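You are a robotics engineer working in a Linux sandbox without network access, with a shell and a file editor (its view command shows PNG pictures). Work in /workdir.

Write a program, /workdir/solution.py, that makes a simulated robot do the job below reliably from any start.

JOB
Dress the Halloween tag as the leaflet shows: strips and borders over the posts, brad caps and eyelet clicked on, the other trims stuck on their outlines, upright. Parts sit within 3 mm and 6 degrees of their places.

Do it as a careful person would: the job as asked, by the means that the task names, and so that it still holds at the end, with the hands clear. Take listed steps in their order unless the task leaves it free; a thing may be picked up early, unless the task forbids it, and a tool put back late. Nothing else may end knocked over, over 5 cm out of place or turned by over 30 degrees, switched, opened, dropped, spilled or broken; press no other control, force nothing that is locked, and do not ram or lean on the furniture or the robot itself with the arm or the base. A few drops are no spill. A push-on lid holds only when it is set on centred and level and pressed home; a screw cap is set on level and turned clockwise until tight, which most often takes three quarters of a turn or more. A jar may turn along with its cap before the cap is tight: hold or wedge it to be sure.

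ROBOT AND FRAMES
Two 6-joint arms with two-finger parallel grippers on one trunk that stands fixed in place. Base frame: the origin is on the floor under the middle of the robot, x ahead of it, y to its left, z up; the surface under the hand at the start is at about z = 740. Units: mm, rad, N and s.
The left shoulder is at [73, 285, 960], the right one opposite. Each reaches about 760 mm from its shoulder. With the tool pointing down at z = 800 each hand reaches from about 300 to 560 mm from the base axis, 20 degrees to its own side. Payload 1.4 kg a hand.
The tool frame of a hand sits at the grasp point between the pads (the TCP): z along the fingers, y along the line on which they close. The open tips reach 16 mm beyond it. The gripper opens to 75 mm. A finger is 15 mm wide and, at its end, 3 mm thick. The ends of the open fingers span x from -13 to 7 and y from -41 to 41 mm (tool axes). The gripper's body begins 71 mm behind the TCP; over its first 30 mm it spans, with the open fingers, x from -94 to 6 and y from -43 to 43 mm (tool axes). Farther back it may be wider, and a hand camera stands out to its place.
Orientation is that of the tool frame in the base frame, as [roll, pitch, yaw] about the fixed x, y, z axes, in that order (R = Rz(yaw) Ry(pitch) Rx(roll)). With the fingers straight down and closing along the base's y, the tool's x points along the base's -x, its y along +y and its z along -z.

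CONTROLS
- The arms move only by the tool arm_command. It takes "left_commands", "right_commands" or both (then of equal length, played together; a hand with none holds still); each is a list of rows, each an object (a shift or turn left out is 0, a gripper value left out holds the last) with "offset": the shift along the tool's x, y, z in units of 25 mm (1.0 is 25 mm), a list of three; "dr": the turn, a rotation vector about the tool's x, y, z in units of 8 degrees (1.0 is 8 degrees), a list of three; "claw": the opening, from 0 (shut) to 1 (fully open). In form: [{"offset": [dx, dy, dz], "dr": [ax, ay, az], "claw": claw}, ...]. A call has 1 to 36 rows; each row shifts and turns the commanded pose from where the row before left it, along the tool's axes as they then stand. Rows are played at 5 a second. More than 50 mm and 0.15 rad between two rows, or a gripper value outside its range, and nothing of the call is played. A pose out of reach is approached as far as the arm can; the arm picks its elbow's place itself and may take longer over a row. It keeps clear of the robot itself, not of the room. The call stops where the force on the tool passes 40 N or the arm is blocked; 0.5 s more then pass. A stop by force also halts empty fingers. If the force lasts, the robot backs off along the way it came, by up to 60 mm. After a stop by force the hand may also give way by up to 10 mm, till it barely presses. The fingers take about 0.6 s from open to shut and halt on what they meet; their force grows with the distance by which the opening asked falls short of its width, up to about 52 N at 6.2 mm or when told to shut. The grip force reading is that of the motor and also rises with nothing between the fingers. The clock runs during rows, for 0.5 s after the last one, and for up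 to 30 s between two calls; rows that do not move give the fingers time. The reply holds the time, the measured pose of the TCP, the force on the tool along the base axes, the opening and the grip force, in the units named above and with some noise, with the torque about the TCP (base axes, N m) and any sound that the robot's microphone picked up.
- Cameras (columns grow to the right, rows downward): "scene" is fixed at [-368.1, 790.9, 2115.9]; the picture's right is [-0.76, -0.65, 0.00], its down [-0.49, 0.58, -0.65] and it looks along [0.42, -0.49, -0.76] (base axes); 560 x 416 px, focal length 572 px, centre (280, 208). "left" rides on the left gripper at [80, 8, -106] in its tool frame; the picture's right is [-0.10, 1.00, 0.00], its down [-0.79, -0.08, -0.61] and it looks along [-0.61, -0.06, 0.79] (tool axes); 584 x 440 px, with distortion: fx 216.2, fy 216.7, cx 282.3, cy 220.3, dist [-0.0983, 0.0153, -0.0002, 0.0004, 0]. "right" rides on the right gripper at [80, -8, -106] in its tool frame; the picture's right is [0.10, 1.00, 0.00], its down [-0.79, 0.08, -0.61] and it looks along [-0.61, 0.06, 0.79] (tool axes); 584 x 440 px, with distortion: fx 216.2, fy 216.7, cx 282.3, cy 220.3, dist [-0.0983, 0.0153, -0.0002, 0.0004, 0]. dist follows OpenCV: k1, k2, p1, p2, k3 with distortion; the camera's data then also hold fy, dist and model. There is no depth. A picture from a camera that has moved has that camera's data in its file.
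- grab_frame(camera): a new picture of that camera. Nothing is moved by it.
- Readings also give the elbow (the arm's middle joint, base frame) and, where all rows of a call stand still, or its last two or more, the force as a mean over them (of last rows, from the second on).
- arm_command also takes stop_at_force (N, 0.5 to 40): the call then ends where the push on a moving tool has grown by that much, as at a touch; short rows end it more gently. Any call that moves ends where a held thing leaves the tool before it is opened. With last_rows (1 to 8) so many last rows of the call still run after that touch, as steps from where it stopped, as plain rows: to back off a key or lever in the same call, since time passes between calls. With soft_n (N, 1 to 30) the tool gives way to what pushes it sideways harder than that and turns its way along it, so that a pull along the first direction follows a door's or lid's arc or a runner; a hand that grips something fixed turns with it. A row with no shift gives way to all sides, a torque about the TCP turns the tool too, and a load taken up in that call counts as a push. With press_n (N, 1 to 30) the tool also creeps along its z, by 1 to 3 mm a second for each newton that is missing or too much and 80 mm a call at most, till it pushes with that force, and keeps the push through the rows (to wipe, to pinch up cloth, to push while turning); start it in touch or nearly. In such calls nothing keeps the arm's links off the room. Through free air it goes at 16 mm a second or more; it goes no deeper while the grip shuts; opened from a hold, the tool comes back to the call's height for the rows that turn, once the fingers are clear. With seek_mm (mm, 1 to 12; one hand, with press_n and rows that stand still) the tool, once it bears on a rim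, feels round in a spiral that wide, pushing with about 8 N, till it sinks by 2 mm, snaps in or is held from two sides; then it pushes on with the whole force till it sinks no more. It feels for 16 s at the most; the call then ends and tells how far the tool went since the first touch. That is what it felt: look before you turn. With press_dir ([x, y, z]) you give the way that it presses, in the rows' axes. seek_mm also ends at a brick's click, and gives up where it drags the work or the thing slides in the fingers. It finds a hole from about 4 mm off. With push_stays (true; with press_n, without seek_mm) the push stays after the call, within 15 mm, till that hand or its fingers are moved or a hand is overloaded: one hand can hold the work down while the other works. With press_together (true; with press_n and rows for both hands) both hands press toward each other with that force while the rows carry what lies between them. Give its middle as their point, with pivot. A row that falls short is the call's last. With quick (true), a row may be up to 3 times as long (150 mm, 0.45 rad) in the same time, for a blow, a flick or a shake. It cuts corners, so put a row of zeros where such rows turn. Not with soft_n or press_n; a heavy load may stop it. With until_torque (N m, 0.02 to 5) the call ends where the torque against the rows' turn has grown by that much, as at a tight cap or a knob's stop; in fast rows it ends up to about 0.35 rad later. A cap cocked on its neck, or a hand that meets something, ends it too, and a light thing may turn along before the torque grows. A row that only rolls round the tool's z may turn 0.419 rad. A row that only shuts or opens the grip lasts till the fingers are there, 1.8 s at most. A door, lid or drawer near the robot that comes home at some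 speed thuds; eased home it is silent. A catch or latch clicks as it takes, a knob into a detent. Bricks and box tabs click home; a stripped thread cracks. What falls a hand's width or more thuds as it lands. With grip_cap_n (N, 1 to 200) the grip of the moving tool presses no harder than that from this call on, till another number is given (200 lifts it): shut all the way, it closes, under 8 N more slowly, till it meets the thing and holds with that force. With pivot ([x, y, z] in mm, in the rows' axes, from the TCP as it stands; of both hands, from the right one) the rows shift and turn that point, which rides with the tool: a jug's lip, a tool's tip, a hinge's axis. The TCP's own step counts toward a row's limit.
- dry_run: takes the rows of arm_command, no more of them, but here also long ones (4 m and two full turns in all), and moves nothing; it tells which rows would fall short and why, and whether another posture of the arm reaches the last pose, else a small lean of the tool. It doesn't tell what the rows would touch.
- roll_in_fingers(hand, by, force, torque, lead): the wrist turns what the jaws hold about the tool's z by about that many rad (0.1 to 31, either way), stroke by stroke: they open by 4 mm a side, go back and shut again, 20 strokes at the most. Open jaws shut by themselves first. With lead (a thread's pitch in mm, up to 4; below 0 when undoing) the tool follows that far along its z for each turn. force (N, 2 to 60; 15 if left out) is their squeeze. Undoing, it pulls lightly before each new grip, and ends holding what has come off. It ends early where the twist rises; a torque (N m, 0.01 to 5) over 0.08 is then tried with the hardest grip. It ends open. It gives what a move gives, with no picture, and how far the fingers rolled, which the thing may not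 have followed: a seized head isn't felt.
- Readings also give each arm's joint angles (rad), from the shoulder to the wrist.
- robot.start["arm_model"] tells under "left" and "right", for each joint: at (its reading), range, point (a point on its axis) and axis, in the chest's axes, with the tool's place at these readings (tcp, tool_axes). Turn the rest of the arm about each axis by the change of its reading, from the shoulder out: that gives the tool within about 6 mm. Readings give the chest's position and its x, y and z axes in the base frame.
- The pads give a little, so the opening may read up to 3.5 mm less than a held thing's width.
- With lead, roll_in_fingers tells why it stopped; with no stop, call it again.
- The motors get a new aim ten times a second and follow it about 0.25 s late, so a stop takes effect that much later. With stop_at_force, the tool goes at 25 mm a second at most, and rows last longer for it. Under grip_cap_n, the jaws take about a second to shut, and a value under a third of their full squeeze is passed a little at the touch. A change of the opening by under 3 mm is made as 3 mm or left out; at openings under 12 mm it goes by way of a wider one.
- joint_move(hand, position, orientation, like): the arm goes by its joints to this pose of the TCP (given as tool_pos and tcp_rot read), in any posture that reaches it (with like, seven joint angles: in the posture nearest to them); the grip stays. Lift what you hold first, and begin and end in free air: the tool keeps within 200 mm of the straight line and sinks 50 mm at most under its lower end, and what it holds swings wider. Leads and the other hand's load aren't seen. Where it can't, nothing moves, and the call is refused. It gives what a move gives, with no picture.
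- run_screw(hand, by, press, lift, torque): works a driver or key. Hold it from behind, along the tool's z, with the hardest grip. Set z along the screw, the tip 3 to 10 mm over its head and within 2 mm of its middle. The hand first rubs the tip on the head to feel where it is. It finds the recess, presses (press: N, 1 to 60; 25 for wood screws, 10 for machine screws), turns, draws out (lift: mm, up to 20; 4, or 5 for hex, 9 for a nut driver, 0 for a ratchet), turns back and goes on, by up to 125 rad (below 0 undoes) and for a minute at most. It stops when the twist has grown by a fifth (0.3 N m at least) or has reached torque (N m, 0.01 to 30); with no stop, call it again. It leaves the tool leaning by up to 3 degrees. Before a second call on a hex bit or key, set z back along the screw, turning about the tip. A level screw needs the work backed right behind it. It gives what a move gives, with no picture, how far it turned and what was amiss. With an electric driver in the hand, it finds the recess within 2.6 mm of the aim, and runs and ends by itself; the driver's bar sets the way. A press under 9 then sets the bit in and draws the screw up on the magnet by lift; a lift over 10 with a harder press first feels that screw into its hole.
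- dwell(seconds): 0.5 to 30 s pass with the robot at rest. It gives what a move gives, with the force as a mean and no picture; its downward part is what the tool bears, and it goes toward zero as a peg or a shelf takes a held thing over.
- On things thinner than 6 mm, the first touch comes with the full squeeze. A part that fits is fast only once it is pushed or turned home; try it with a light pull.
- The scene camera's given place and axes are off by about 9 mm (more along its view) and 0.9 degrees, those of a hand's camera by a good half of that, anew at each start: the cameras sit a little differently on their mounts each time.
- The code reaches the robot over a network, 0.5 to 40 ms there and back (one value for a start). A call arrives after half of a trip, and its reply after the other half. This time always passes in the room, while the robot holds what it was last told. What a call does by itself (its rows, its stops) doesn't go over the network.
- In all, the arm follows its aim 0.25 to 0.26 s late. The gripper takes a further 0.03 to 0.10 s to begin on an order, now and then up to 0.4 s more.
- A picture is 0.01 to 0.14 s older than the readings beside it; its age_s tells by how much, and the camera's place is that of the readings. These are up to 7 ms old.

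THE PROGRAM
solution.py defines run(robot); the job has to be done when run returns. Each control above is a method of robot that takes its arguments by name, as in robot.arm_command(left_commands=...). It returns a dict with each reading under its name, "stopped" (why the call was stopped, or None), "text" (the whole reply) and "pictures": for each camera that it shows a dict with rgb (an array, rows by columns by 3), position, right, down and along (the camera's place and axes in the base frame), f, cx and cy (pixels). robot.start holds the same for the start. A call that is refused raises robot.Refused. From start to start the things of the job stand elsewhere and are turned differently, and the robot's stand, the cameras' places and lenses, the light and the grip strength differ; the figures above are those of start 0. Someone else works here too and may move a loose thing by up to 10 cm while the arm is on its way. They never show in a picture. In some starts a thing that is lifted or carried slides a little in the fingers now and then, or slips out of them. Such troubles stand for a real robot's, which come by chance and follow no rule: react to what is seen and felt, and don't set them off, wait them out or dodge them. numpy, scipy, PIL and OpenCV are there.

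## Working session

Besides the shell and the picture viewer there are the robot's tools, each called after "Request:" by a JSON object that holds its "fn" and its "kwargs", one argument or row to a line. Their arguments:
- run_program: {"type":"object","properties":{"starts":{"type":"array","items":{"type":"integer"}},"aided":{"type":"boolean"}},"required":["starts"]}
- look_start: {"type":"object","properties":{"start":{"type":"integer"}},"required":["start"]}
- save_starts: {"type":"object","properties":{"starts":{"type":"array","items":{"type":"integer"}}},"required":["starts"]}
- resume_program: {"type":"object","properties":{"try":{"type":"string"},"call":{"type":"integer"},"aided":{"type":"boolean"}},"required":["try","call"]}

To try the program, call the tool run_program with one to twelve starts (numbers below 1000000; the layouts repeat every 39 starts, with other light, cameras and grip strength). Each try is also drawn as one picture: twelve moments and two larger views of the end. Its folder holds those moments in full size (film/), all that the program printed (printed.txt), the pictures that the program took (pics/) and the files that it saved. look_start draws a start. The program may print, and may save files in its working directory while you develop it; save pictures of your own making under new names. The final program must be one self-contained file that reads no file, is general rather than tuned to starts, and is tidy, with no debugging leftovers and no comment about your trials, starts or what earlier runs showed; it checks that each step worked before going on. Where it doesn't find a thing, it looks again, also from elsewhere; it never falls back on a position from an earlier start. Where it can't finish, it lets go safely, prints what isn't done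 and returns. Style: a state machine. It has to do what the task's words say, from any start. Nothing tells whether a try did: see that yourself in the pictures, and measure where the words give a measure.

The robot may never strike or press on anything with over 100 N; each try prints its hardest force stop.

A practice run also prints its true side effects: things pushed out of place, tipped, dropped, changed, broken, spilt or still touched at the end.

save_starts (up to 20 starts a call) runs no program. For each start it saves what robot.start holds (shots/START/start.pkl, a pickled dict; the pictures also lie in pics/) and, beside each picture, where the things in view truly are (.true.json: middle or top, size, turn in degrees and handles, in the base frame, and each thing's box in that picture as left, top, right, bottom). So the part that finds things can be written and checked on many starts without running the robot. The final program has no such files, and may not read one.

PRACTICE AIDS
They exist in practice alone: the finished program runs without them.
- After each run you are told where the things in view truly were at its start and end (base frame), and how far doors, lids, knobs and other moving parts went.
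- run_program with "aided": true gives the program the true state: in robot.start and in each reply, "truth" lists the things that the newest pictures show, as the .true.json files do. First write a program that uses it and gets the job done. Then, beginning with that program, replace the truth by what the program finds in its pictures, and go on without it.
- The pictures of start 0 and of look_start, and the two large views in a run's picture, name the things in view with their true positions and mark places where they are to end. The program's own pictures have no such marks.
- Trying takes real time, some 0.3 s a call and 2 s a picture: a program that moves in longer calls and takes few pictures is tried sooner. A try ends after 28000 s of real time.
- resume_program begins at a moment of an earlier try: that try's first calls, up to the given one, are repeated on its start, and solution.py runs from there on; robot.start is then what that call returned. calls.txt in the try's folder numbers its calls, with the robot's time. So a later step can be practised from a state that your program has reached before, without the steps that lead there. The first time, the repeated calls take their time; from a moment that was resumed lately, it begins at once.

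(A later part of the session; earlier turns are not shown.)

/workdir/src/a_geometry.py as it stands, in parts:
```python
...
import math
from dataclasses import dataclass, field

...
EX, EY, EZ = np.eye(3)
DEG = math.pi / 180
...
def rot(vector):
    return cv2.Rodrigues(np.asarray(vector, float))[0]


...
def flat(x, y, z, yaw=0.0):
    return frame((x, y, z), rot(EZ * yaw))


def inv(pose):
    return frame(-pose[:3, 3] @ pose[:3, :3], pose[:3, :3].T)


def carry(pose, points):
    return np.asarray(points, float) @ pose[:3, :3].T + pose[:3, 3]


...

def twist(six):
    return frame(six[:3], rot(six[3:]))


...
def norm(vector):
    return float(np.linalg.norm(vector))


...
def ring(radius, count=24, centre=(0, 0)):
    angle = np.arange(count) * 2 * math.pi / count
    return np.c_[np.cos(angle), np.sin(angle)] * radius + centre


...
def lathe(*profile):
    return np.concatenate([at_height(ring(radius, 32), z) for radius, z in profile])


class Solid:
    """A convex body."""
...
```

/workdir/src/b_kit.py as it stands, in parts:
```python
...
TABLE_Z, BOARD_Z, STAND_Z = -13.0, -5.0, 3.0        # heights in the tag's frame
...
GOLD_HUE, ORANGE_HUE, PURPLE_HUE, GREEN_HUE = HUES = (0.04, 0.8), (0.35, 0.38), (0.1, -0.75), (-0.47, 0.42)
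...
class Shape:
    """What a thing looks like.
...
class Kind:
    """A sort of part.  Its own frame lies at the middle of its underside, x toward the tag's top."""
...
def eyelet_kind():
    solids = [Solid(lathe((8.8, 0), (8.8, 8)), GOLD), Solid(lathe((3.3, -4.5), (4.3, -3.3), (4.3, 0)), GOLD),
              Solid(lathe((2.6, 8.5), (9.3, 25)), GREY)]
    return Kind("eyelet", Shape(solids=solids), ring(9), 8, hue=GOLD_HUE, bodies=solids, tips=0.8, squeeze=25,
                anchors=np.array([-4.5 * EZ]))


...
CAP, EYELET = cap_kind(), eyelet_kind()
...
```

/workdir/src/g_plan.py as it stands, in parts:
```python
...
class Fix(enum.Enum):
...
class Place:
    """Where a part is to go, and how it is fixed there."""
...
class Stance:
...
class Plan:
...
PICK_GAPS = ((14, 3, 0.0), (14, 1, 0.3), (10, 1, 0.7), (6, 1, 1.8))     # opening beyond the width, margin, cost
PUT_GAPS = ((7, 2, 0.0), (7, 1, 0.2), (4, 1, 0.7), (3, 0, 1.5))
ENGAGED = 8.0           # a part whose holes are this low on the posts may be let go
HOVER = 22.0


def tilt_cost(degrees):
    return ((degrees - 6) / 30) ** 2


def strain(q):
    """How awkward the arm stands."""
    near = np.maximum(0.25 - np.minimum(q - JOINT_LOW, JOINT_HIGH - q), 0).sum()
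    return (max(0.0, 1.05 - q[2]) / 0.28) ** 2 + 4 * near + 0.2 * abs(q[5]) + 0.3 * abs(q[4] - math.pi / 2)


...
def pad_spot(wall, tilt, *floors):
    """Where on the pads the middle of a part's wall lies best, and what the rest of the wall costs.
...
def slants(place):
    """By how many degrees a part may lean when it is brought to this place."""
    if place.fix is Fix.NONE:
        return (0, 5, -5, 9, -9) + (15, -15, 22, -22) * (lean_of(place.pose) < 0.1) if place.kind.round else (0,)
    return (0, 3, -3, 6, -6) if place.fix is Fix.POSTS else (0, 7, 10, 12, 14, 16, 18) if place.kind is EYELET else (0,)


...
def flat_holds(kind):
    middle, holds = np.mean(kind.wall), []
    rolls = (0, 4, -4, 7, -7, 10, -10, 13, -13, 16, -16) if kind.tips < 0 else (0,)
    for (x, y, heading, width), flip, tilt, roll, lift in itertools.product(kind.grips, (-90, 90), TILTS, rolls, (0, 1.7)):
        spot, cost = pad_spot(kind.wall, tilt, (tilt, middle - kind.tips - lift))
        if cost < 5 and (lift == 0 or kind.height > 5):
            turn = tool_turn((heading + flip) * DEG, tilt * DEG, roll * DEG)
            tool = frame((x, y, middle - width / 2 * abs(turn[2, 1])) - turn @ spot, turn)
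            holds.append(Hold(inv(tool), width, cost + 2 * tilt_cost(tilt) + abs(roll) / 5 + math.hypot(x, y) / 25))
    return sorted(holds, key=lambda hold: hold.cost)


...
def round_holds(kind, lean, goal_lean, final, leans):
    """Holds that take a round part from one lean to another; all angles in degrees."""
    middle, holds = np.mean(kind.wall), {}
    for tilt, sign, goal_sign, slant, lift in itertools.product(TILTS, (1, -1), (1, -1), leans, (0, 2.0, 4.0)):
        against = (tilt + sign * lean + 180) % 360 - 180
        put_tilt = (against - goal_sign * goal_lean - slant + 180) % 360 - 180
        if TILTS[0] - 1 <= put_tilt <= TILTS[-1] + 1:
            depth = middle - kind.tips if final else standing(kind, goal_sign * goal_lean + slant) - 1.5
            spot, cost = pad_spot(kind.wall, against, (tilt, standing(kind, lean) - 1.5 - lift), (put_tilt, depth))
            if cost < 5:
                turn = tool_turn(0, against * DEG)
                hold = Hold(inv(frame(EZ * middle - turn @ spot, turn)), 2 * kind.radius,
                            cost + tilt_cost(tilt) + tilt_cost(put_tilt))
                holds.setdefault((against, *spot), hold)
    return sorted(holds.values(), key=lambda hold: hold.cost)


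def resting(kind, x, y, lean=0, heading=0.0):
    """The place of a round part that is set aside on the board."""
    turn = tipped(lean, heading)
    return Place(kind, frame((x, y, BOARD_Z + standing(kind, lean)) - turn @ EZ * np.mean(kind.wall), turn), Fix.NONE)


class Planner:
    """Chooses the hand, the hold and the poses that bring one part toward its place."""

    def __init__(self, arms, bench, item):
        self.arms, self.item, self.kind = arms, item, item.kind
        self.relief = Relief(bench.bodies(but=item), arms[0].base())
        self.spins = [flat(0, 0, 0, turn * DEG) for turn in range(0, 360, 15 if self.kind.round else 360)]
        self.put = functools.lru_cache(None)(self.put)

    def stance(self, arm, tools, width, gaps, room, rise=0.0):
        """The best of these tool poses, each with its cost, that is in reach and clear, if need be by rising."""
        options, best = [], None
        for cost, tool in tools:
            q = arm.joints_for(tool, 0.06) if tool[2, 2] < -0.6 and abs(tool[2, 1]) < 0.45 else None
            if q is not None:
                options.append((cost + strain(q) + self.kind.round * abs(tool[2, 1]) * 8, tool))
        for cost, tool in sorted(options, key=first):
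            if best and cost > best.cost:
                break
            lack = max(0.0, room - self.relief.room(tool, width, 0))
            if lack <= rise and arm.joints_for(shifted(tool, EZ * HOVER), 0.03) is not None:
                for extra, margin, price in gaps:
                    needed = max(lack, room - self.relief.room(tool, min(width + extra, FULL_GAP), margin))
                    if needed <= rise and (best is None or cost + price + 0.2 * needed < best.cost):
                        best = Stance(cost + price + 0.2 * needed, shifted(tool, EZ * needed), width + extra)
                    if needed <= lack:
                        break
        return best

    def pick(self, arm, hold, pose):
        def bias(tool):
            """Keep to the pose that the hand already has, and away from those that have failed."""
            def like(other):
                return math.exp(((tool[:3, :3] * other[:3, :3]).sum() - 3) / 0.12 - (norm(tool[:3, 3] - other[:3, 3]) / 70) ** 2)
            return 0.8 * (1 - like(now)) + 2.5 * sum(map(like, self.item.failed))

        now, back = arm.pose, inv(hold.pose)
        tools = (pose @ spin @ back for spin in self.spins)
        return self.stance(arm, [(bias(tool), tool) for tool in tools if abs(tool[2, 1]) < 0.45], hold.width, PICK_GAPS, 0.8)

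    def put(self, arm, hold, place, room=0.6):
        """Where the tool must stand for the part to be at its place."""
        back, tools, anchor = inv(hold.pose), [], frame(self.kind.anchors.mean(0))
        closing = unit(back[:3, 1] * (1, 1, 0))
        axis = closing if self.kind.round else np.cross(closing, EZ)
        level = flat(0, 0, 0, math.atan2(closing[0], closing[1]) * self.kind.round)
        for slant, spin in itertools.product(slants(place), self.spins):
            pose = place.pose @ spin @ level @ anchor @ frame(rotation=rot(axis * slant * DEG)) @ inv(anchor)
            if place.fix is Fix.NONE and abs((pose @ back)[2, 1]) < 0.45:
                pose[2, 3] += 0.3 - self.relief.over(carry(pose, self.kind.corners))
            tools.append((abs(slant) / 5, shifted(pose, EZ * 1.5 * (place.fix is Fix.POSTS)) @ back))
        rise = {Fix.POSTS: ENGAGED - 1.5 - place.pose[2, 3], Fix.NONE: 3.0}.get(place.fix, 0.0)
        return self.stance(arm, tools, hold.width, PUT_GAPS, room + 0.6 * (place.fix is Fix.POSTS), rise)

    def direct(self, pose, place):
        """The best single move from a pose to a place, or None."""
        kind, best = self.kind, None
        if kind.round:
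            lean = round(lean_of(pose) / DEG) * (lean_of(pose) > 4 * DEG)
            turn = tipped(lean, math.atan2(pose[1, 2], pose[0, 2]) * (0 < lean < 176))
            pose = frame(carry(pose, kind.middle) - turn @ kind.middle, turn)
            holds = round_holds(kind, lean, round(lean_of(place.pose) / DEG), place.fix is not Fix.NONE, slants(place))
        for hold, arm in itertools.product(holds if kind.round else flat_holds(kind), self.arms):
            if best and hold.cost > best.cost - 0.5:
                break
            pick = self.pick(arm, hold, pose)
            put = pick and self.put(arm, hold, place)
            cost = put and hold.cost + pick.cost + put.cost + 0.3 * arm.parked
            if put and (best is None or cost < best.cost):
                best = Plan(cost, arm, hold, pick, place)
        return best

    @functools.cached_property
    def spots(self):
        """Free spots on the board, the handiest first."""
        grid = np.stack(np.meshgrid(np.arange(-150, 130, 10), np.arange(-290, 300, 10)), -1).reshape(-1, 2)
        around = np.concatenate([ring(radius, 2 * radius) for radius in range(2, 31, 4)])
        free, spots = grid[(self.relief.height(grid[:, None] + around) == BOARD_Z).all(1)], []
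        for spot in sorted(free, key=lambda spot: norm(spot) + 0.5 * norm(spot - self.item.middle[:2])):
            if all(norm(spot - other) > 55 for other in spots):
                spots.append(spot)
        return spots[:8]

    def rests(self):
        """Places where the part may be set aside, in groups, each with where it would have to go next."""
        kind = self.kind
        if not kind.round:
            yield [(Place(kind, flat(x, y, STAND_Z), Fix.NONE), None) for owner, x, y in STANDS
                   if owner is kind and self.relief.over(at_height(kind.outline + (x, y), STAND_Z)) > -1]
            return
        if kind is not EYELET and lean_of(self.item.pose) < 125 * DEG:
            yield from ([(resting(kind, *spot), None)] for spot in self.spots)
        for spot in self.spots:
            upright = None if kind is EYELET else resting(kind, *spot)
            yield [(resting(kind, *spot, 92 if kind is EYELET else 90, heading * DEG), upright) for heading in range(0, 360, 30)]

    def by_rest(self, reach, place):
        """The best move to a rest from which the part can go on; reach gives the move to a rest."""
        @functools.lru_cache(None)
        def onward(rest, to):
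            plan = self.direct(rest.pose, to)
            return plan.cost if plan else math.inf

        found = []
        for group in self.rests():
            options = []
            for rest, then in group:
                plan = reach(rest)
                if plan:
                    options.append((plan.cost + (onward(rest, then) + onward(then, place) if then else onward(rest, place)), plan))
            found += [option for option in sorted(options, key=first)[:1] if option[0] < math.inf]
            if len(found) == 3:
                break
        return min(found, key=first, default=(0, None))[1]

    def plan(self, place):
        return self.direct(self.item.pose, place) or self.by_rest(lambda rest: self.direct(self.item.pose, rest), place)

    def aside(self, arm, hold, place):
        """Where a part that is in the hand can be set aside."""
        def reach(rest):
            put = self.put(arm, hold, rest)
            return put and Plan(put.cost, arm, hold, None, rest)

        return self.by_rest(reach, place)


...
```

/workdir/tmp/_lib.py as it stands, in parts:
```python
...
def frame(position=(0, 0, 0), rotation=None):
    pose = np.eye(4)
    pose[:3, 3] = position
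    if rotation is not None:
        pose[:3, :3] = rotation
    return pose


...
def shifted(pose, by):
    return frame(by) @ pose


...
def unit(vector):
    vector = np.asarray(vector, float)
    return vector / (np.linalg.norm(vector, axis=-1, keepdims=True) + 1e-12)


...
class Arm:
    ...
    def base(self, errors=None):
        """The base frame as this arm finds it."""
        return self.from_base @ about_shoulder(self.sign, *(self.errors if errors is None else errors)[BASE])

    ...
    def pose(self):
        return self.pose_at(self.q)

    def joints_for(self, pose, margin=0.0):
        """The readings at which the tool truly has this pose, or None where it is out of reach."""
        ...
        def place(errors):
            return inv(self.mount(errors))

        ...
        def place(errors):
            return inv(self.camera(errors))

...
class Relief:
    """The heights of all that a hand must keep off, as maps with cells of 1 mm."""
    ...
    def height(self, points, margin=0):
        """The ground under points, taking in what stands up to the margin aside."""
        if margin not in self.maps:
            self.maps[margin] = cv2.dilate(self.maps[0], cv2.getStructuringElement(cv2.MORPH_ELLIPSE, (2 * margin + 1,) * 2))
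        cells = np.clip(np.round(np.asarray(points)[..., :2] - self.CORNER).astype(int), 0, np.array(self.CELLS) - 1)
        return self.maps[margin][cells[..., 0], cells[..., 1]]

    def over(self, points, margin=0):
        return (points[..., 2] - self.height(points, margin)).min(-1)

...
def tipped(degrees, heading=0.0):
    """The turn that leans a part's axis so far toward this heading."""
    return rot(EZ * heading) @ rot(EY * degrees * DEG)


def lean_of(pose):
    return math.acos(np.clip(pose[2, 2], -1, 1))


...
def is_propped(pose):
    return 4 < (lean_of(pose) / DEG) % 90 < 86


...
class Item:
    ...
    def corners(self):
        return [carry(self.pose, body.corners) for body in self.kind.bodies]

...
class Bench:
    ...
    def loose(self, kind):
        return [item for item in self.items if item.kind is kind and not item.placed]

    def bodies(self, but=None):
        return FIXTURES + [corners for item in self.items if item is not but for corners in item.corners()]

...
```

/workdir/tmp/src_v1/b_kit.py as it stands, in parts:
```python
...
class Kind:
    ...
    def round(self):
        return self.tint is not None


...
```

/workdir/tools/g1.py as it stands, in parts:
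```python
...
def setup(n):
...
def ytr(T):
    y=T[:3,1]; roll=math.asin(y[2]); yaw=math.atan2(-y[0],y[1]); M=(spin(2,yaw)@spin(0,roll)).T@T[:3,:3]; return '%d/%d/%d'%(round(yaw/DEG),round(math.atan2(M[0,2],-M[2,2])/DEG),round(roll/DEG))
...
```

```bash
cd /workdir && python3 - <<'E'
p='/workdir/src/b_kit.py'; s=open(p).read()
s=s.replace('''    return Kind("eyelet", Shape(solids=solids), ring(9), 8, hue=GOLD_HUE, bodies=solids, tips=0.8, squeeze=25,''',
'''    bodies = [*solids[:2], Solid(lathe((2.6, 8.5), (8.4, 25)))]
    return Kind("eyelet", Shape(solids=solids), ring(9), 8, hue=GOLD_HUE, bodies=bodies, tips=0.8, squeeze=25,''')
open(p,'w').write(s)
p='/workdir/src/g_plan.py'; s=open(p).read()
s=s.replace('''        if cost < 5 and (lift == 0 or kind.height > 5):
''','''        if cost < 5:
''')
s=s.replace('''        spot, cost = pad_spot(kind.wall, tilt, (tilt, middle - kind.tips - lift))
''','''        spot, cost = pad_spot(kind.wall, tilt, (tilt, middle - kind.tips - lift))
''')
s=s.replace('''def resting(kind, x, y, lean=0, heading=0.0):
    """The place of a round part that is set aside on the board."""
''','''def resting(kind, x, y, lean=0, heading=0.0):
    """The place of a part that is set aside on the board."""
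''')
a=s.index("    def rests(self):"); b=s.index("    def by_rest(")
s=s[:a]+'''    def rests(self):
        """Places where the part may be set aside, in groups, each with where it would have to go next."""
        kind = self.kind
        if not kind.round:
            stands = [Place(kind, flat(x, y, STAND_Z), Fix.NONE) for owner, x, y in STANDS if owner is kind]
            for group in (stands, *([resting(kind, *spot, 0, yaw * DEG) for yaw in (0, 45, -45, 90, -90)] for spot in self.spots)):
                yield [(rest, None) for rest in group if norm(rest.pose[:3, 3] - self.item.pose[:3, 3]) > 8
                       and self.relief.over(carry(rest.pose, kind.filling * 1.1), 3) > -0.5]
            return
        if kind is not EYELET and lean_of(self.item.pose) < 125 * DEG:
            yield from ([(resting(kind, *spot), None)] for spot in self.spots)
        for spot in self.spots:
            upright = None if kind is EYELET else resting(kind, *spot)
            yield [(resting(kind, *spot, 92 if kind is EYELET else 90, heading * DEG), upright) for heading in range(0, 360, 30)]

'''+s[b:]
s=s.replace('''            found += [option for option in sorted(options, key=first)[:1] if option[0] < math.inf]
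            if len(found) == 3:
                break
        return min(found, key=first, default=(0, None))[1]

    def plan(self, place):
        return self.direct(self.item.pose, place) or self.by_rest(lambda rest: self.direct(self.item.pose, rest), place)
''','''            found += [replace(plan, cost=cost) for cost, plan in sorted(options, key=first)[:1] if cost < math.inf]
            if len(found) == 3:
                break
        return cheapest(found)

    def plan(self, place):
        """The next move; where the direct one is awkward, a way over a rest is weighed against it."""
        plan = self.direct(self.item.pose, place)
        if plan and plan.cost < 10:
            return plan
        return cheapest([plan, self.by_rest(lambda rest: self.direct(self.item.pose, rest), place)])
''')
s=s.replace('''def tilt_cost(degrees):''','''def cheapest(options):
    return min(filter(None, options), key=lambda option: option.cost, default=None)


def tilt_cost(degrees):''')
s=s.replace('''                pose[2, 3] += 0.3 - self.relief.over(carry(pose, self.kind.corners))''','''                pose[2, 3] += 0.3 + carry(place.pose, self.kind.corners)[:, 2].min() - carry(pose, self.kind.corners)[:, 2].min()''')
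open(p,'w').write(s)
p='/workdir/src/a_geometry.py'; s=open(p).read()
s=s.replace("from dataclasses import dataclass, field","from dataclasses import dataclass, field, replace")
open(p,'w').write(s)
E
(python3 tools/g1.py "range(0,20)" > tmp/g1a.txt & python3 tools/g1.py "range(20,39)" > tmp/g1b.txt; wait); cat tmp/g1a.txt tmp/g1b.txt | sed 's/ eyel r / E /g; s/eyel r //g'
```

```text
0 [390. -15.] t 4/3.4 via(-113,-98,92) E c12.2 12/0/0>150/0/0 | E c10.0 -30/-33/0>45/47/0
1 [490. -15.] t 23/11.1 cat  l c9.1 -90/28/0>-90/28/0 | via(-153,-68,92) eyel l c11.9 -45/8/0>-30/8/0 | E c10.0 -30/-33/0>45/47/0
2 [490.  85.] t 19/12.3 via(-146,-72,90) brad r c19.5 60/48/0>-30/-33/0 | via(-150,-70,0) brad r c11.1 150/-33/0>45/48/0 | E c10.3 -87/-33/0>45/47/0
3 [540. 135.] t 14/9.3 pump l c11.2 -90/0/13>-90/0/10 | via(-30,-130,0) pois r c11.0 0/39/0>45/39/0 | via(-30,-130,0) veno r c9.8 0/34/0>45/34/0 | via(-146,-68,92) eyel l c11.9 -3/0/0>-150/0/0 | eyel l c9.2 -150/-33/0>-45/49/0
4 [540. -15.] t 32/9.0 bone l c11.9 90/-17/-10>90/-17/-16 | pump l c13.6 -90/16/13>-90/16/10 | via(-100,-104,90) brad r c18.9 -15/48/0>-90/-33/0 | via(-100,-100,0) brad r c10.7 90/-26/0>30/49/0 | cat  l c13.8 -90/48/0>-90/48/0 | via(-30,-130,0) veno r c9.5 0/28/0>0/28/0 | via(-101,-96,92) E c12.4 -33/0/0>120/0/0 | E c10.3 -60/-33/0>45/47/0
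5 [490.  85.] t 21/10.5 via(-66,-148,92) E c12.1 68/8/0>30/8/0 | eyel l c10.3 -150/-33/0>-45/47/0
6 [440.  35.] t 16/10.7 via(-96,-98,92) E c12.0 -11/8/0>30/8/0 | eyel l c10.2 -150/-33/0>-45/47/0
7 [490. -15.] t 28/12.6 via(-10,-195,90) brad r c19.4 15/48/0>90/-33/0 | via(-40,-140,0) brad r c11.1 -90/-26/0>0/49/0 | cat  l c9.1 -90/28/0>-90/28/0 | via(-153,-68,92) E c12.0 52/0/0>-30/0/0 | E c10.0 -30/-33/0>45/47/0
8 [490.  35.] t 20/12.9 via(-96,-98,92) E c12.0 0/8/0>30/8/0 | eyel l c10.2 -150/-33/0>-45/47/0
9 [540. -15.] t 25/12.5 bone l c11.9 90/-17/-10>90/-17/-16 | pump l c13.6 -90/16/13>-90/16/10 | cat  l c13.8 -90/48/0>-90/48/0 | via(50,-200,0) veno r c9.6 0/28/0>-45/28/0 | via(-146,68,92) E c11.4 90/0/0>-30/0/0 | E c9.1 150/-33/0>45/49/0
10 [440. -65.] t 12/6.8 via(-103,-97,90) brad r c19.2 75/48/0>150/-33/0 | via(-50,-150,0) brad r c9.8 -30/-33/0>15/48/0 | via(-113,-98,92) E c12.0 -13/0/0>-30/0/0 | E c10.0 -30/-33/0>45/47/0
11 [440. -15.] t 7/5.9 via(-103,-98,92) E c12.9 156/16/0>-30/16/0 | E c10.0 -30/-33/0>45/47/0
12 [540.  85.] t 27/11.0 pump l c11.1 -90/0/13>-90/0/10 | FAIL:brad cap | pois r c9.0 0/44/0>0/44/0 | via(-30,-130,0) veno r c10.1 0/28/0>45/28/0 | via(-96,-98,92) E c12.3 -26/8/0>30/8/0 | eyel l c10.3 -150/-33/0>-45/47/0
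13 [490.  85.] t 23/11.2 via(-96,-98,92) E c13.0 42/16/0>30/16/0 | eyel l c10.2 -150/-33/0>-45/47/0
14 [490.  35.] t 32/15.2 via(-97,-103,90) brad r c18.3 30/48/0>-60/-33/0 | via(-150,-70,0) brad l c9.8 -60/48/0>-135/-37/0 | via(-148,133,92) eyel l c12.3 -60/0/0>60/0/0 | eyel l c10.1 -120/-33/0>-45/47/0
15 [390.  35.] t 5/4.7 via(-23,-98,92) eyel l c14.7 -168/34/0>-30/34/0 | E c9.9 -30/-33/0>45/47/0
16 [540. -65.] t 34/10.7 bone l c14.4 -90/48/10>-90/48/16 | pump l c15.4 -90/22/13>-90/22/10 | via(-147,73,90) brad l c18.2 -45/48/0>60/-33/0 | via(-150,70,0) brad r c10.1 60/44/0>135/-37/0 | cat  r c14.6 90/48/0>90/48/0 | via(-30,-130,0) veno r c8.4 0/28/0>45/28/0 | via(-101,-96,92) E c12.4 106/0/0>-60/0/0 | E c10.1 -60/-33/0>45/47/0
17 [390.  85.] t 31/13.3 FAIL:brad cap | via(-16,-98,92) E c12.1 14/8/0>30/8/0 | eyel l c10.2 -150/-33/0>-45/47/0
18 [390.  85.] t 7/6.2 E c10.0 -108/-33/0>45/47/0
19 [390. -15.] t 18/11.0 via(20,-96,92) E c12.3 -18/8/0>90/8/0 | E c10.2 -90/-33/0>45/47/0
20 [540. 135.] t 16/11.8 pump l c11.2 -90/0/13>-90/0/10 | via(20,-100,0) pois r c11.8 0/39/0>45/39/0 | via(-30,-130,0) veno r c9.8 0/34/0>45/34/0 | via(-146,-68,92) eyel l c12.0 -25/8/0>30/-20/0 | eyel l c9.2 -150/-33/0>-45/49/0
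21 [440. -65.] t 19/10.2 via(70,-136,92) E c12.9 8/16/0>-90/22/0 | E c10.2 -90/-33/0>45/47/0
22 [440. -15.] t 21/10.6 via(-100,-100,0) brad r c9.0 0/-8/0>-15/-34/0 | via(20,-96,92) E c12.6 93/0/0>90/0/0 | E c10.2 -90/-33/0>45/47/0
23 [440.  35.] t 17/9.7 FAIL:brad cap | via(3,-98,92) E c12.3 -46/8/0>30/8/0 | eyel l c10.4 -150/-33/0>-45/47/0
24 [490.  35.] t 26/12.5 via(-153,68,92) E c12.1 107/8/0>30/8/0 | eyel l c10.0 30/-33/0>-45/47/0
25 [540. -15.] t 23/9.9 bone l c11.9 90/-17/-10>90/-17/-16 | pump l c13.6 -90/16/13>-90/16/10 | cat  l c13.8 -90/48/0>-90/48/0 | via(-30,-130,0) veno r c9.5 0/28/0>0/28/0 | E c10.5 58/-33/0>45/47/0
26 [440. -15.] t 17/10.3 via(-101,-96,92) E c12.2 -32/0/0>120/0/0 | E c10.1 -60/-33/0>45/47/0
27 [440. -15.] t 13/7.4 via(-33,-128,92) E c14.8 2/34/0>-30/34/0 | E c10.9 -30/-33/0>45/47/0
28 [440. -15.] t 6/4.8 E c10.8 -132/-33/0>45/47/0
29 [490. -15.] t 32/16.0 cat  l c9.1 -90/28/0>-90/28/0 | via(-153,68,92) E c12.0 -2/8/0>30/8/0 | eyel l c10.0 30/-33/0>-45/47/0
30 [490.  35.] t 15/8.8 via(-96,-101,92) E c13.1 -31/0/0>-30/-21/0 | E c10.2 150/-33/0>45/47/0
31 [490.  35.] t 27/11.2 via(-123,-97,90) brad r c19.7 75/48/0>150/-37/0 | via(-150,-70,0) brad r c11.7 -30/-33/0>45/48/0 | via(-153,-68,92) eyel l c12.0 -101/0/0>-30/0/0 | E c10.0 -30/-33/0>45/47/0
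32 [390. -15.] t 15/9.1 via(-11,-96,92) E c12.2 -49/0/0>120/0/0 | E c10.1 -60/-33/0>45/47/0
33 [390. -15.] t 3/2.7 via(-103,-98,92) E c13.6 0/-17/0>150/-17/0 | E c10.0 -30/-33/0>45/47/0
34 [440.  35.] t 23/14.2 via(51,-203,92) E c13.9 6/22/0>120/22/0 | E c10.1 120/-33/0>45/47/0
35 [490.  35.] t 6/3.3 via(-146,-72,90) brad r c18.5 60/48/0>-30/-33/0 | via(-150,-70,0) brad r c9.6 150/-33/0>45/48/0 | E c10.0 110/-33/0>45/47/0
36 [440. 135.] t 29/14.6 via(-103,-102,90) brad r c18.2 -15/-33/0>30/52/0 | via(-100,-100,0) brad l c10.3 30/-26/0>-45/49/0 | via(-26,-128,92) eyel l c13.5 -45/16/0>-150/16/0 | eyel l c10.3 -150/-33/0>-45/47/0
37 [490. -15.] t 20/9.6 cat  l c9.1 -90/28/0>-90/28/0 | via(-101,-96,92) E c12.4 -50/0/0>120/0/0 | E c10.1 -60/-33/0>45/47/0
38 [440.  85.] t 13/12.3 via(-103,98,92) eyel l c11.9 -33/0/0>30/0/0 | eyel l c10.0 30/-33/0>-45/47/0
```

```bash
cd /workdir && python3 - <<'E'
p='/workdir/src/g_plan.py'; s=open(p).read()
a=s.index("class Planner:"); b=s.index("    @functools.cached_property\n    def spots")
s=s[:a]+'''class Planner:
    """Chooses the hand, the hold and the poses that bring one part toward its place."""

    def __init__(self, arms, bench, item):
        self.arms, self.item, self.kind = arms, item, item.kind
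        self.relief = Relief(bench.bodies(but=item), arms[0].base())
        self.spins = np.array([flat(0, 0, 0, turn * DEG) for turn in range(0, 360, 15 if self.kind.round else 360)])
        self.here = Place(self.kind, item.pose, Fix.NONE)
        if self.kind.round:
            lean = round(lean_of(item.pose) / DEG) * is_propped(item.pose) or 90 * round(lean_of(item.pose) / DEG / 90)
            turn = tipped(LYING[self.kind] if lean == 90 else lean, math.atan2(item.pose[1, 2], item.pose[0, 2]) * (0 < lean < 180))
            self.here.pose = frame(item.middle - turn @ self.kind.middle, turn)
        self.pick, self.put, self.direct = map(functools.lru_cache(None), (self.pick, self.put, self.direct))

    def stance(self, arm, tools, costs, width, gaps, room, rise=0.0):
        """The best of these tool poses, each with its cost, that is in reach and clear, if need be by rising."""
        options, best = [], None
        for k in np.flatnonzero((tools[:, 2, 2] < -0.6) & (abs(tools[:, 2, 1]) < 0.45)):
            q = arm.joints_for(tools[k], 0.06)
            if q is not None:
                options.append((costs[k] + strain(q) + self.kind.round * abs(tools[k, 2, 1]) * 8, tools[k]))
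        for cost, tool in sorted(options, key=first):
            if best and cost > best.cost:
                break
            lack = max(0.0, room - self.relief.room(tool, width, 0))
            if lack <= rise and arm.joints_for(shifted(tool, EZ * HOVER), 0.03) is not None:
                for extra, margin, price in gaps:
                    needed = max(lack, room - self.relief.room(tool, min(width + extra, FULL_GAP), margin))
                    if needed <= rise:
                        best = cheapest([best, Stance(cost + price + 0.2 * needed, shifted(tool, EZ * needed), width + extra)])
                    if needed <= lack:
                        break
        return best

    def pick(self, arm, hold, place):
        """Where the tool must stand to take the part: if it can as it does now, but not as when it failed."""
        def like(other):
            apart = np.linalg.norm(tools[:, :3, 3] - other[:3, 3], axis=1)
            return np.exp(((tools[:, :3, :3] * other[:3, :3]).sum((1, 2)) - 3) / 0.12 - (apart / 70) ** 2)

        tools = place.pose @ self.spins @ inv(hold.pose)
        costs = 0.8 * (1 - like(arm.pose)) + 2.5 * sum(map(like, self.item.failed))
        return self.stance(arm, tools, costs, hold.width, PICK_GAPS, 0.8)

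    def put(self, arm, hold, place, room=0.6):
        """Where the tool must stand for the part to be at its place."""
        kind, back, anchor = self.kind, inv(hold.pose), frame(self.kind.anchors.mean(0))
        closing = unit(back[:3, 1] * (1, 1, 0))
        axis = closing if kind.round else np.cross(closing, EZ)
        upright = place.pose @ self.spins @ flat(0, 0, 0, math.atan2(closing[0], closing[1]) * kind.round)
        poses = np.concatenate([upright @ anchor @ frame(rotation=rot(axis * slant * DEG)) @ inv(anchor) for slant in slants(place)])
        if place.fix is Fix.NONE:
            poses[:, 2, 3] = 0.3 + carry(place.pose, kind.corners)[:, 2].min() - (poses[:, 2, :3] @ kind.corners.T).min(1)
        rise = 3.0 * (place.fix is Fix.NONE)
        if place.fix is Fix.POSTS:
            poses[:, 2, 3] += 1.5
            rise, room = ENGAGED - 1.5 - place.pose[2, 3], room + 0.6
        return self.stance(arm, poses @ back, np.abs(slants(place)).repeat(len(upright)) / 5, hold.width, PUT_GAPS, room, rise)

    def direct(self, start, place):
        """The best single move from one place to another, or None."""
        kind, best = self.kind, None
        leans = (round(lean_of(end.pose) / DEG) for end in (start, place))
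        holds = round_holds(kind, *leans, place.fix is not Fix.NONE, slants(place)) if kind.round else flat_holds(kind)
        for hold, arm in itertools.product(holds, self.arms):
            if best and hold.cost > best.cost - 0.8:
                break
            pick = self.pick(arm, hold, start)
            put = pick and self.put(arm, hold, place)
            if put:
                best = cheapest([best, Plan(hold.cost + pick.cost + put.cost + 0.3 * arm.parked, arm, hold, pick, place)])
        return best

'''+s[b:]
a=s.index("    def by_rest("); b=s.index("    def aside(")
s=s[:a]+'''    def by_rest(self, reach, place):
        """The best move to a rest from which the part can go on; reach gives the move to a rest."""
        def onward(*stops):
            stops = list(filter(None, stops))
            plans = (self.direct(a, b) for a, b in zip(stops, stops[1:]))
            return sum(plan.cost if plan else math.inf for plan in plans)

        found = []
        for group in self.rests():
            ahead = [(onward(rest, then, place), rest) for rest, then in group if then is None or reach(rest)]
            plans = [(cost, reach(rest)) for cost, rest in ahead if cost < math.inf]
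            found += filter(None, [cheapest(replace(plan, cost=plan.cost + cost) for cost, plan in plans if plan)])
            if len(found) == 4:
                break
        return cheapest(found)

    def plan(self, place):
        """The next move; where the direct one is awkward, a way over a rest is weighed against it."""
        plan = self.direct(self.here, place)
        if plan and (plan.cost < 10 or self.kind.round):
            return plan
        return cheapest([plan, self.by_rest(lambda rest: self.direct(self.here, rest), place)])

'''+s[b:]
s=s.replace("92 if kind is EYELET else 90, heading","LYING[kind], heading")
s=s.replace("HOVER = 22.0\n","HOVER = 22.0\nLYING = {kind: 92 if kind is EYELET else 90 for kind in (CAP, EYELET, *ROSETTES)}     # degrees of lean\n")
open(p,'w').write(s)
E
cat > tools/g2.py <<'E'
exec(open('/workdir/tools/g1.py').read().split("if __name__")[0])
n=int(sys.argv[1]); arms,B=setup(n)
for it in B.loose(CAP):
    P=Planner(arms,B,it); ok=[]
    for h in round_holds(CAP,round(lean_of(P.here.pose)/DEG),0,True,(0,)):
        for a in arms:
            s=P.pick(a,h,P.here)
            if s: ok.append((round(s.cost+h.cost,1),a.side,ytr(s.tool)))
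    print(it.middle,it.middle+ORG[n],sorted(ok)[:4])
    if not ok:
        for h in round_holds(CAP,0,0,True,(0,))[:60]:
            for a in arms:
                for T in P.here.pose@P.spins@inv(h.pose):
                    if a.joints_for(T,.06) is not None:
                        pts=carry(T,BODY_SKIN); g=pts[:,2]-P.relief.height(pts,5); ok.append((round(P.relief.room(T,22,0),1),a.side,ytr(T),BODY_SKIN[g.argmin()].round().tolist(),pts[g.argmin()].round().tolist(),a.joints_for(shifted(T,EZ*22),.03) is not None))
        for o in sorted(ok)[::-1][:8]: print('    ',o)
E
python3 tools/g2.py 17; python3 tools/g2.py 23; python3 tools/g1.py "[1,2,4,20,30]"
```

```text
[  54. -401.   -7.] [ 444. -316.  746.] [(np.float64(2.1), 'right', '0/0/0'), (np.float64(2.2), 'right', '0/8/0'), (np.float64(2.4), 'right', '0/0/0'), (np.float64(2.6), 'right', '0/-8/0')]
[-131. -267.    1.] [ 259. -182.  754.] [(np.float64(2.1), 'right', '30/0/0'), (np.float64(2.3), 'right', '45/8/0'), (np.float64(2.4), 'right', '30/0/0'), (np.float64(2.6), 'right', '30/-8/0')]
[-212. -171.   -7.] [178. -86. 746.] []
     (np.float64(-6.3), 'right', '30/-33/0', [-92.0, 27.0, -43.0], [-138.0, -97.0, -7.0], True)
     (np.float64(-6.3), 'right', '-45/-33/0', [-92.0, 27.0, -43.0], [-121.0, -223.0, -7.0], True)
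     (np.float64(-6.3), 'left', '30/-33/0', [-92.0, 27.0, -43.0], [-138.0, -97.0, -7.0], True)
     (np.float64(-7.3), 'right', '30/-33/0', [-92.0, 27.0, -43.0], [-139.0, -97.0, -8.0], True)
     (np.float64(-7.3), 'left', '30/-33/0', [-92.0, 27.0, -43.0], [-139.0, -97.0, -8.0], True)
     (np.float64(-7.6), 'right', '0/-33/0', [-94.0, -18.0, -64.0], [-99.0, -189.0, 8.0], True)
     (np.float64(-7.6), 'right', '-15/-33/0', [-94.0, 17.0, -64.0], [-98.0, -184.0, 8.0], True)
     (np.float64(-7.6), 'left', '0/-33/0', [-94.0, -18.0, -64.0], [-99.0, -189.0, 8.0], True)
[-108. -391.   -7.] [ 282. -306.  746.] [(np.float64(2.1), 'right', '0/0/0'), (np.float64(2.2), 'right', '0/8/0'), (np.float64(2.4), 'right', '0/0/0'), (np.float64(2.6), 'right', '0/-8/0')]
[-210.  -46.   -7.] [230. -11. 746.] [(np.float64(2.1), 'left', '-60/0/0'), (np.float64(2.1), 'right', '60/0/0'), (np.float64(2.3), 'left', '-75/8/0'), (np.float64(2.3), 'right', '75/8/0')]
[-208.   98.   -7.] [232. 133. 746.] [(np.float64(2.1), 'left', '-60/0/0'), (np.float64(2.3), 'left', '-60/8/0'), (np.float64(2.3), 'right', '105/0/0'), (np.float64(2.3), 'right', '75/8/0')]
[ 239. -249.   -7.] [ 679. -214.  746.] []
     (np.float64(-63.3), 'right', '45/48/0', [-92.0, 27.0, -43.0], [236.0, -213.0, 103.0], True)
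     (np.float64(-66.5), 'right', '45/48/0', [-92.0, 27.0, -43.0], [237.0, -213.0, 102.0], True)
     (np.float64(-76.0), 'right', '45/44/0', [-92.0, 27.0, -43.0], [241.0, -208.0, 101.0], True)
     (np.float64(-79.1), 'right', '45/44/0', [-92.0, 27.0, -43.0], [242.0, -207.0, 100.0], True)
     (np.float64(-84.7), 'right', '30/48/0', [-92.0, 27.0, -43.0], [246.0, -214.0, 103.0], True)
     (np.float64(-85.8), 'right', '30/48/0', [-92.0, 27.0, -43.0], [246.0, -213.0, 102.0], True)
     (np.float64(-99.6), 'right', '30/44/0', [-92.0, 27.0, -43.0], [252.0, -210.0, 101.0], True)
     (np.float64(-101.9), 'right', '15/48/0', [-92.0, 27.0, -43.0], [255.0, -216.0, 103.0], True)
[  97. -329.    1.] [ 537. -294.  754.] [(np.float64(2.2), 'right', '0/8/0'), (np.float64(2.3), 'right', '75/0/0'), (np.float64(2.6), 'right', '0/16/0'), (np.float64(2.6), 'right', '75/0/0')]
1 [490. -15.] t 3/1.2 cat  l c9.1 -90/28/0>-90/28/0 | via(-153,-68,92) eyel l c11.9 -45/8/0>-30/8/0 | eyel r c10.0 -30/-33/0>45/47/0
2 [490.  85.] t 3/1.1 via(-146,-72,90) brad r c19.5 60/48/0>-30/-33/0 | via(-150,-70,0) brad r c11.1 150/-33/0>45/48/0 | eyel r c10.3 -87/-33/0>45/47/0
4 [540. -15.] t 13/7.9 bone l c11.9 90/-17/-10>90/-17/-16 | pump l c13.6 -90/16/13>-90/16/10 | via(-112,-156,90) brad r c18.1 -15/48/0>120/-33/0 | via(-70,-150,0) brad r c10.0 -60/-33/0>15/48/0 | cat  l c13.8 -90/48/0>-90/48/0 | via(-30,-130,0) veno r c9.5 0/28/0>0/28/0 | via(-111,-156,92) eyel r c12.4 -33/0/0>120/0/0 | eyel r c10.2 -60/-33/0>45/47/0
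20 [540. 135.] t 5/2.5 pump l c11.2 -90/0/13>-90/0/10 | via(-30,-130,0) pois r c11.0 0/39/0>45/39/0 | via(-30,-130,0) veno r c9.8 0/34/0>45/34/0 | via(-146,-68,92) eyel l c12.0 -25/8/0>30/-20/0 | eyel l c9.2 -150/-33/0>-45/49/0
30 [490.  35.] t 2/0.8 via(-106,-161,92) eyel r c12.0 -31/0/0>-30/-21/0 | eyel r c9.1 150/-33/0>45/49/0
```

```bash
cd /workdir && python3 - <<'E'
p='/workdir/src/g_plan.py'; s=open(p).read()
a=s.index("    def pick(self"); b=s.index("    def put(self")
s=s[:a]+'''    def pick(self, arm, hold, place, askew=False):
        """Where the tool must stand to take the part: if it can as it does now, but not as when it failed."""
        def like(other):
            apart = np.linalg.norm(tools[:, :3, 3] - other[:3, 3], axis=1)
            return np.exp(((tools[:, :3, :3] * other[:3, :3]).sum((1, 2)) - 3) / 0.12 - (apart / 70) ** 2)

        turns = [about(self.kind.middle, EX * roll * DEG) for roll in ((0, 8, -8, 16, -16) if askew else (0,))]
        tools = np.concatenate([place.pose @ self.spins @ turn @ inv(hold.pose) for turn in turns])
        costs = 0.8 * (1 - like(arm.pose)) + 2.5 * sum(map(like, self.item.failed))
        return self.stance(arm, tools, costs, hold.width, PICK_GAPS, 0.8)

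'''+s[b:]
s=s.replace('''        kind, back, anchor = self.kind, inv(hold.pose), frame(self.kind.anchors.mean(0))
''','''        kind, back = self.kind, inv(hold.pose)
''').replace('''upright @ anchor @ frame(rotation=rot(axis * slant * DEG)) @ inv(anchor) for''','''upright @ about(kind.anchors.mean(0), axis * slant * DEG) for''')
s=s.replace('''            pick = self.pick(arm, hold, start)
''','''            pick = self.pick(arm, hold, start, askew)
''').replace('''        holds = round_holds(kind, *leans,''','''        askew = kind.round and start is self.here and place.fix is Fix.NONE and lean_of(start.pose) < 45 * DEG
        holds = round_holds(kind, *leans,''')
open(p,'w').write(s)
p='/workdir/src/a_geometry.py'; s=open(p).read()
s=s.replace('''def twist(six):''','''def about(point, vector):
    """The turn by a rotation vector about a point."""
    turn = rot(vector)
    return frame(point - turn @ point, turn)


def twist(six):''')
open(p,'w').write(s)
E
python3 tools/g1.py "[12,17,23,22]" | sed 's/ eyel r / E /g; s/eyel r //g'
```

```text
12 [540.  85.] t 6/2.3 pump l c11.1 -90/0/13>-90/0/10 | FAIL:brad cap | pois r c9.0 0/44/0>0/44/0 | via(-30,-130,0) veno r c10.1 0/28/0>45/28/0 | via(-146,-68,92) E c11.2 -26/8/0>30/8/0 | eyel l c9.2 -150/-33/0>-45/49/0
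17 [390.  85.] t 2/0.9 via(-150,-130,0) brad r c9.1 60/-26/8>60/-26/0 | via(-16,-168,92) E c12.1 14/8/0>30/8/0 | eyel l c10.2 -150/-33/0>-45/47/0
23 [440.  35.] t 2/0.4 FAIL:brad cap | via(-96,-98,92) E c12.1 -46/8/0>30/8/0 | eyel l c10.2 -150/-33/0>-45/47/0
22 [440. -15.] t 4/2.4 via(-130,-150,0) brad r c8.6 75/-4/-18>30/-13/0 | via(51,-203,92) E c12.5 93/0/0>-60/0/0 | E c10.2 120/-33/0>45/47/0
```

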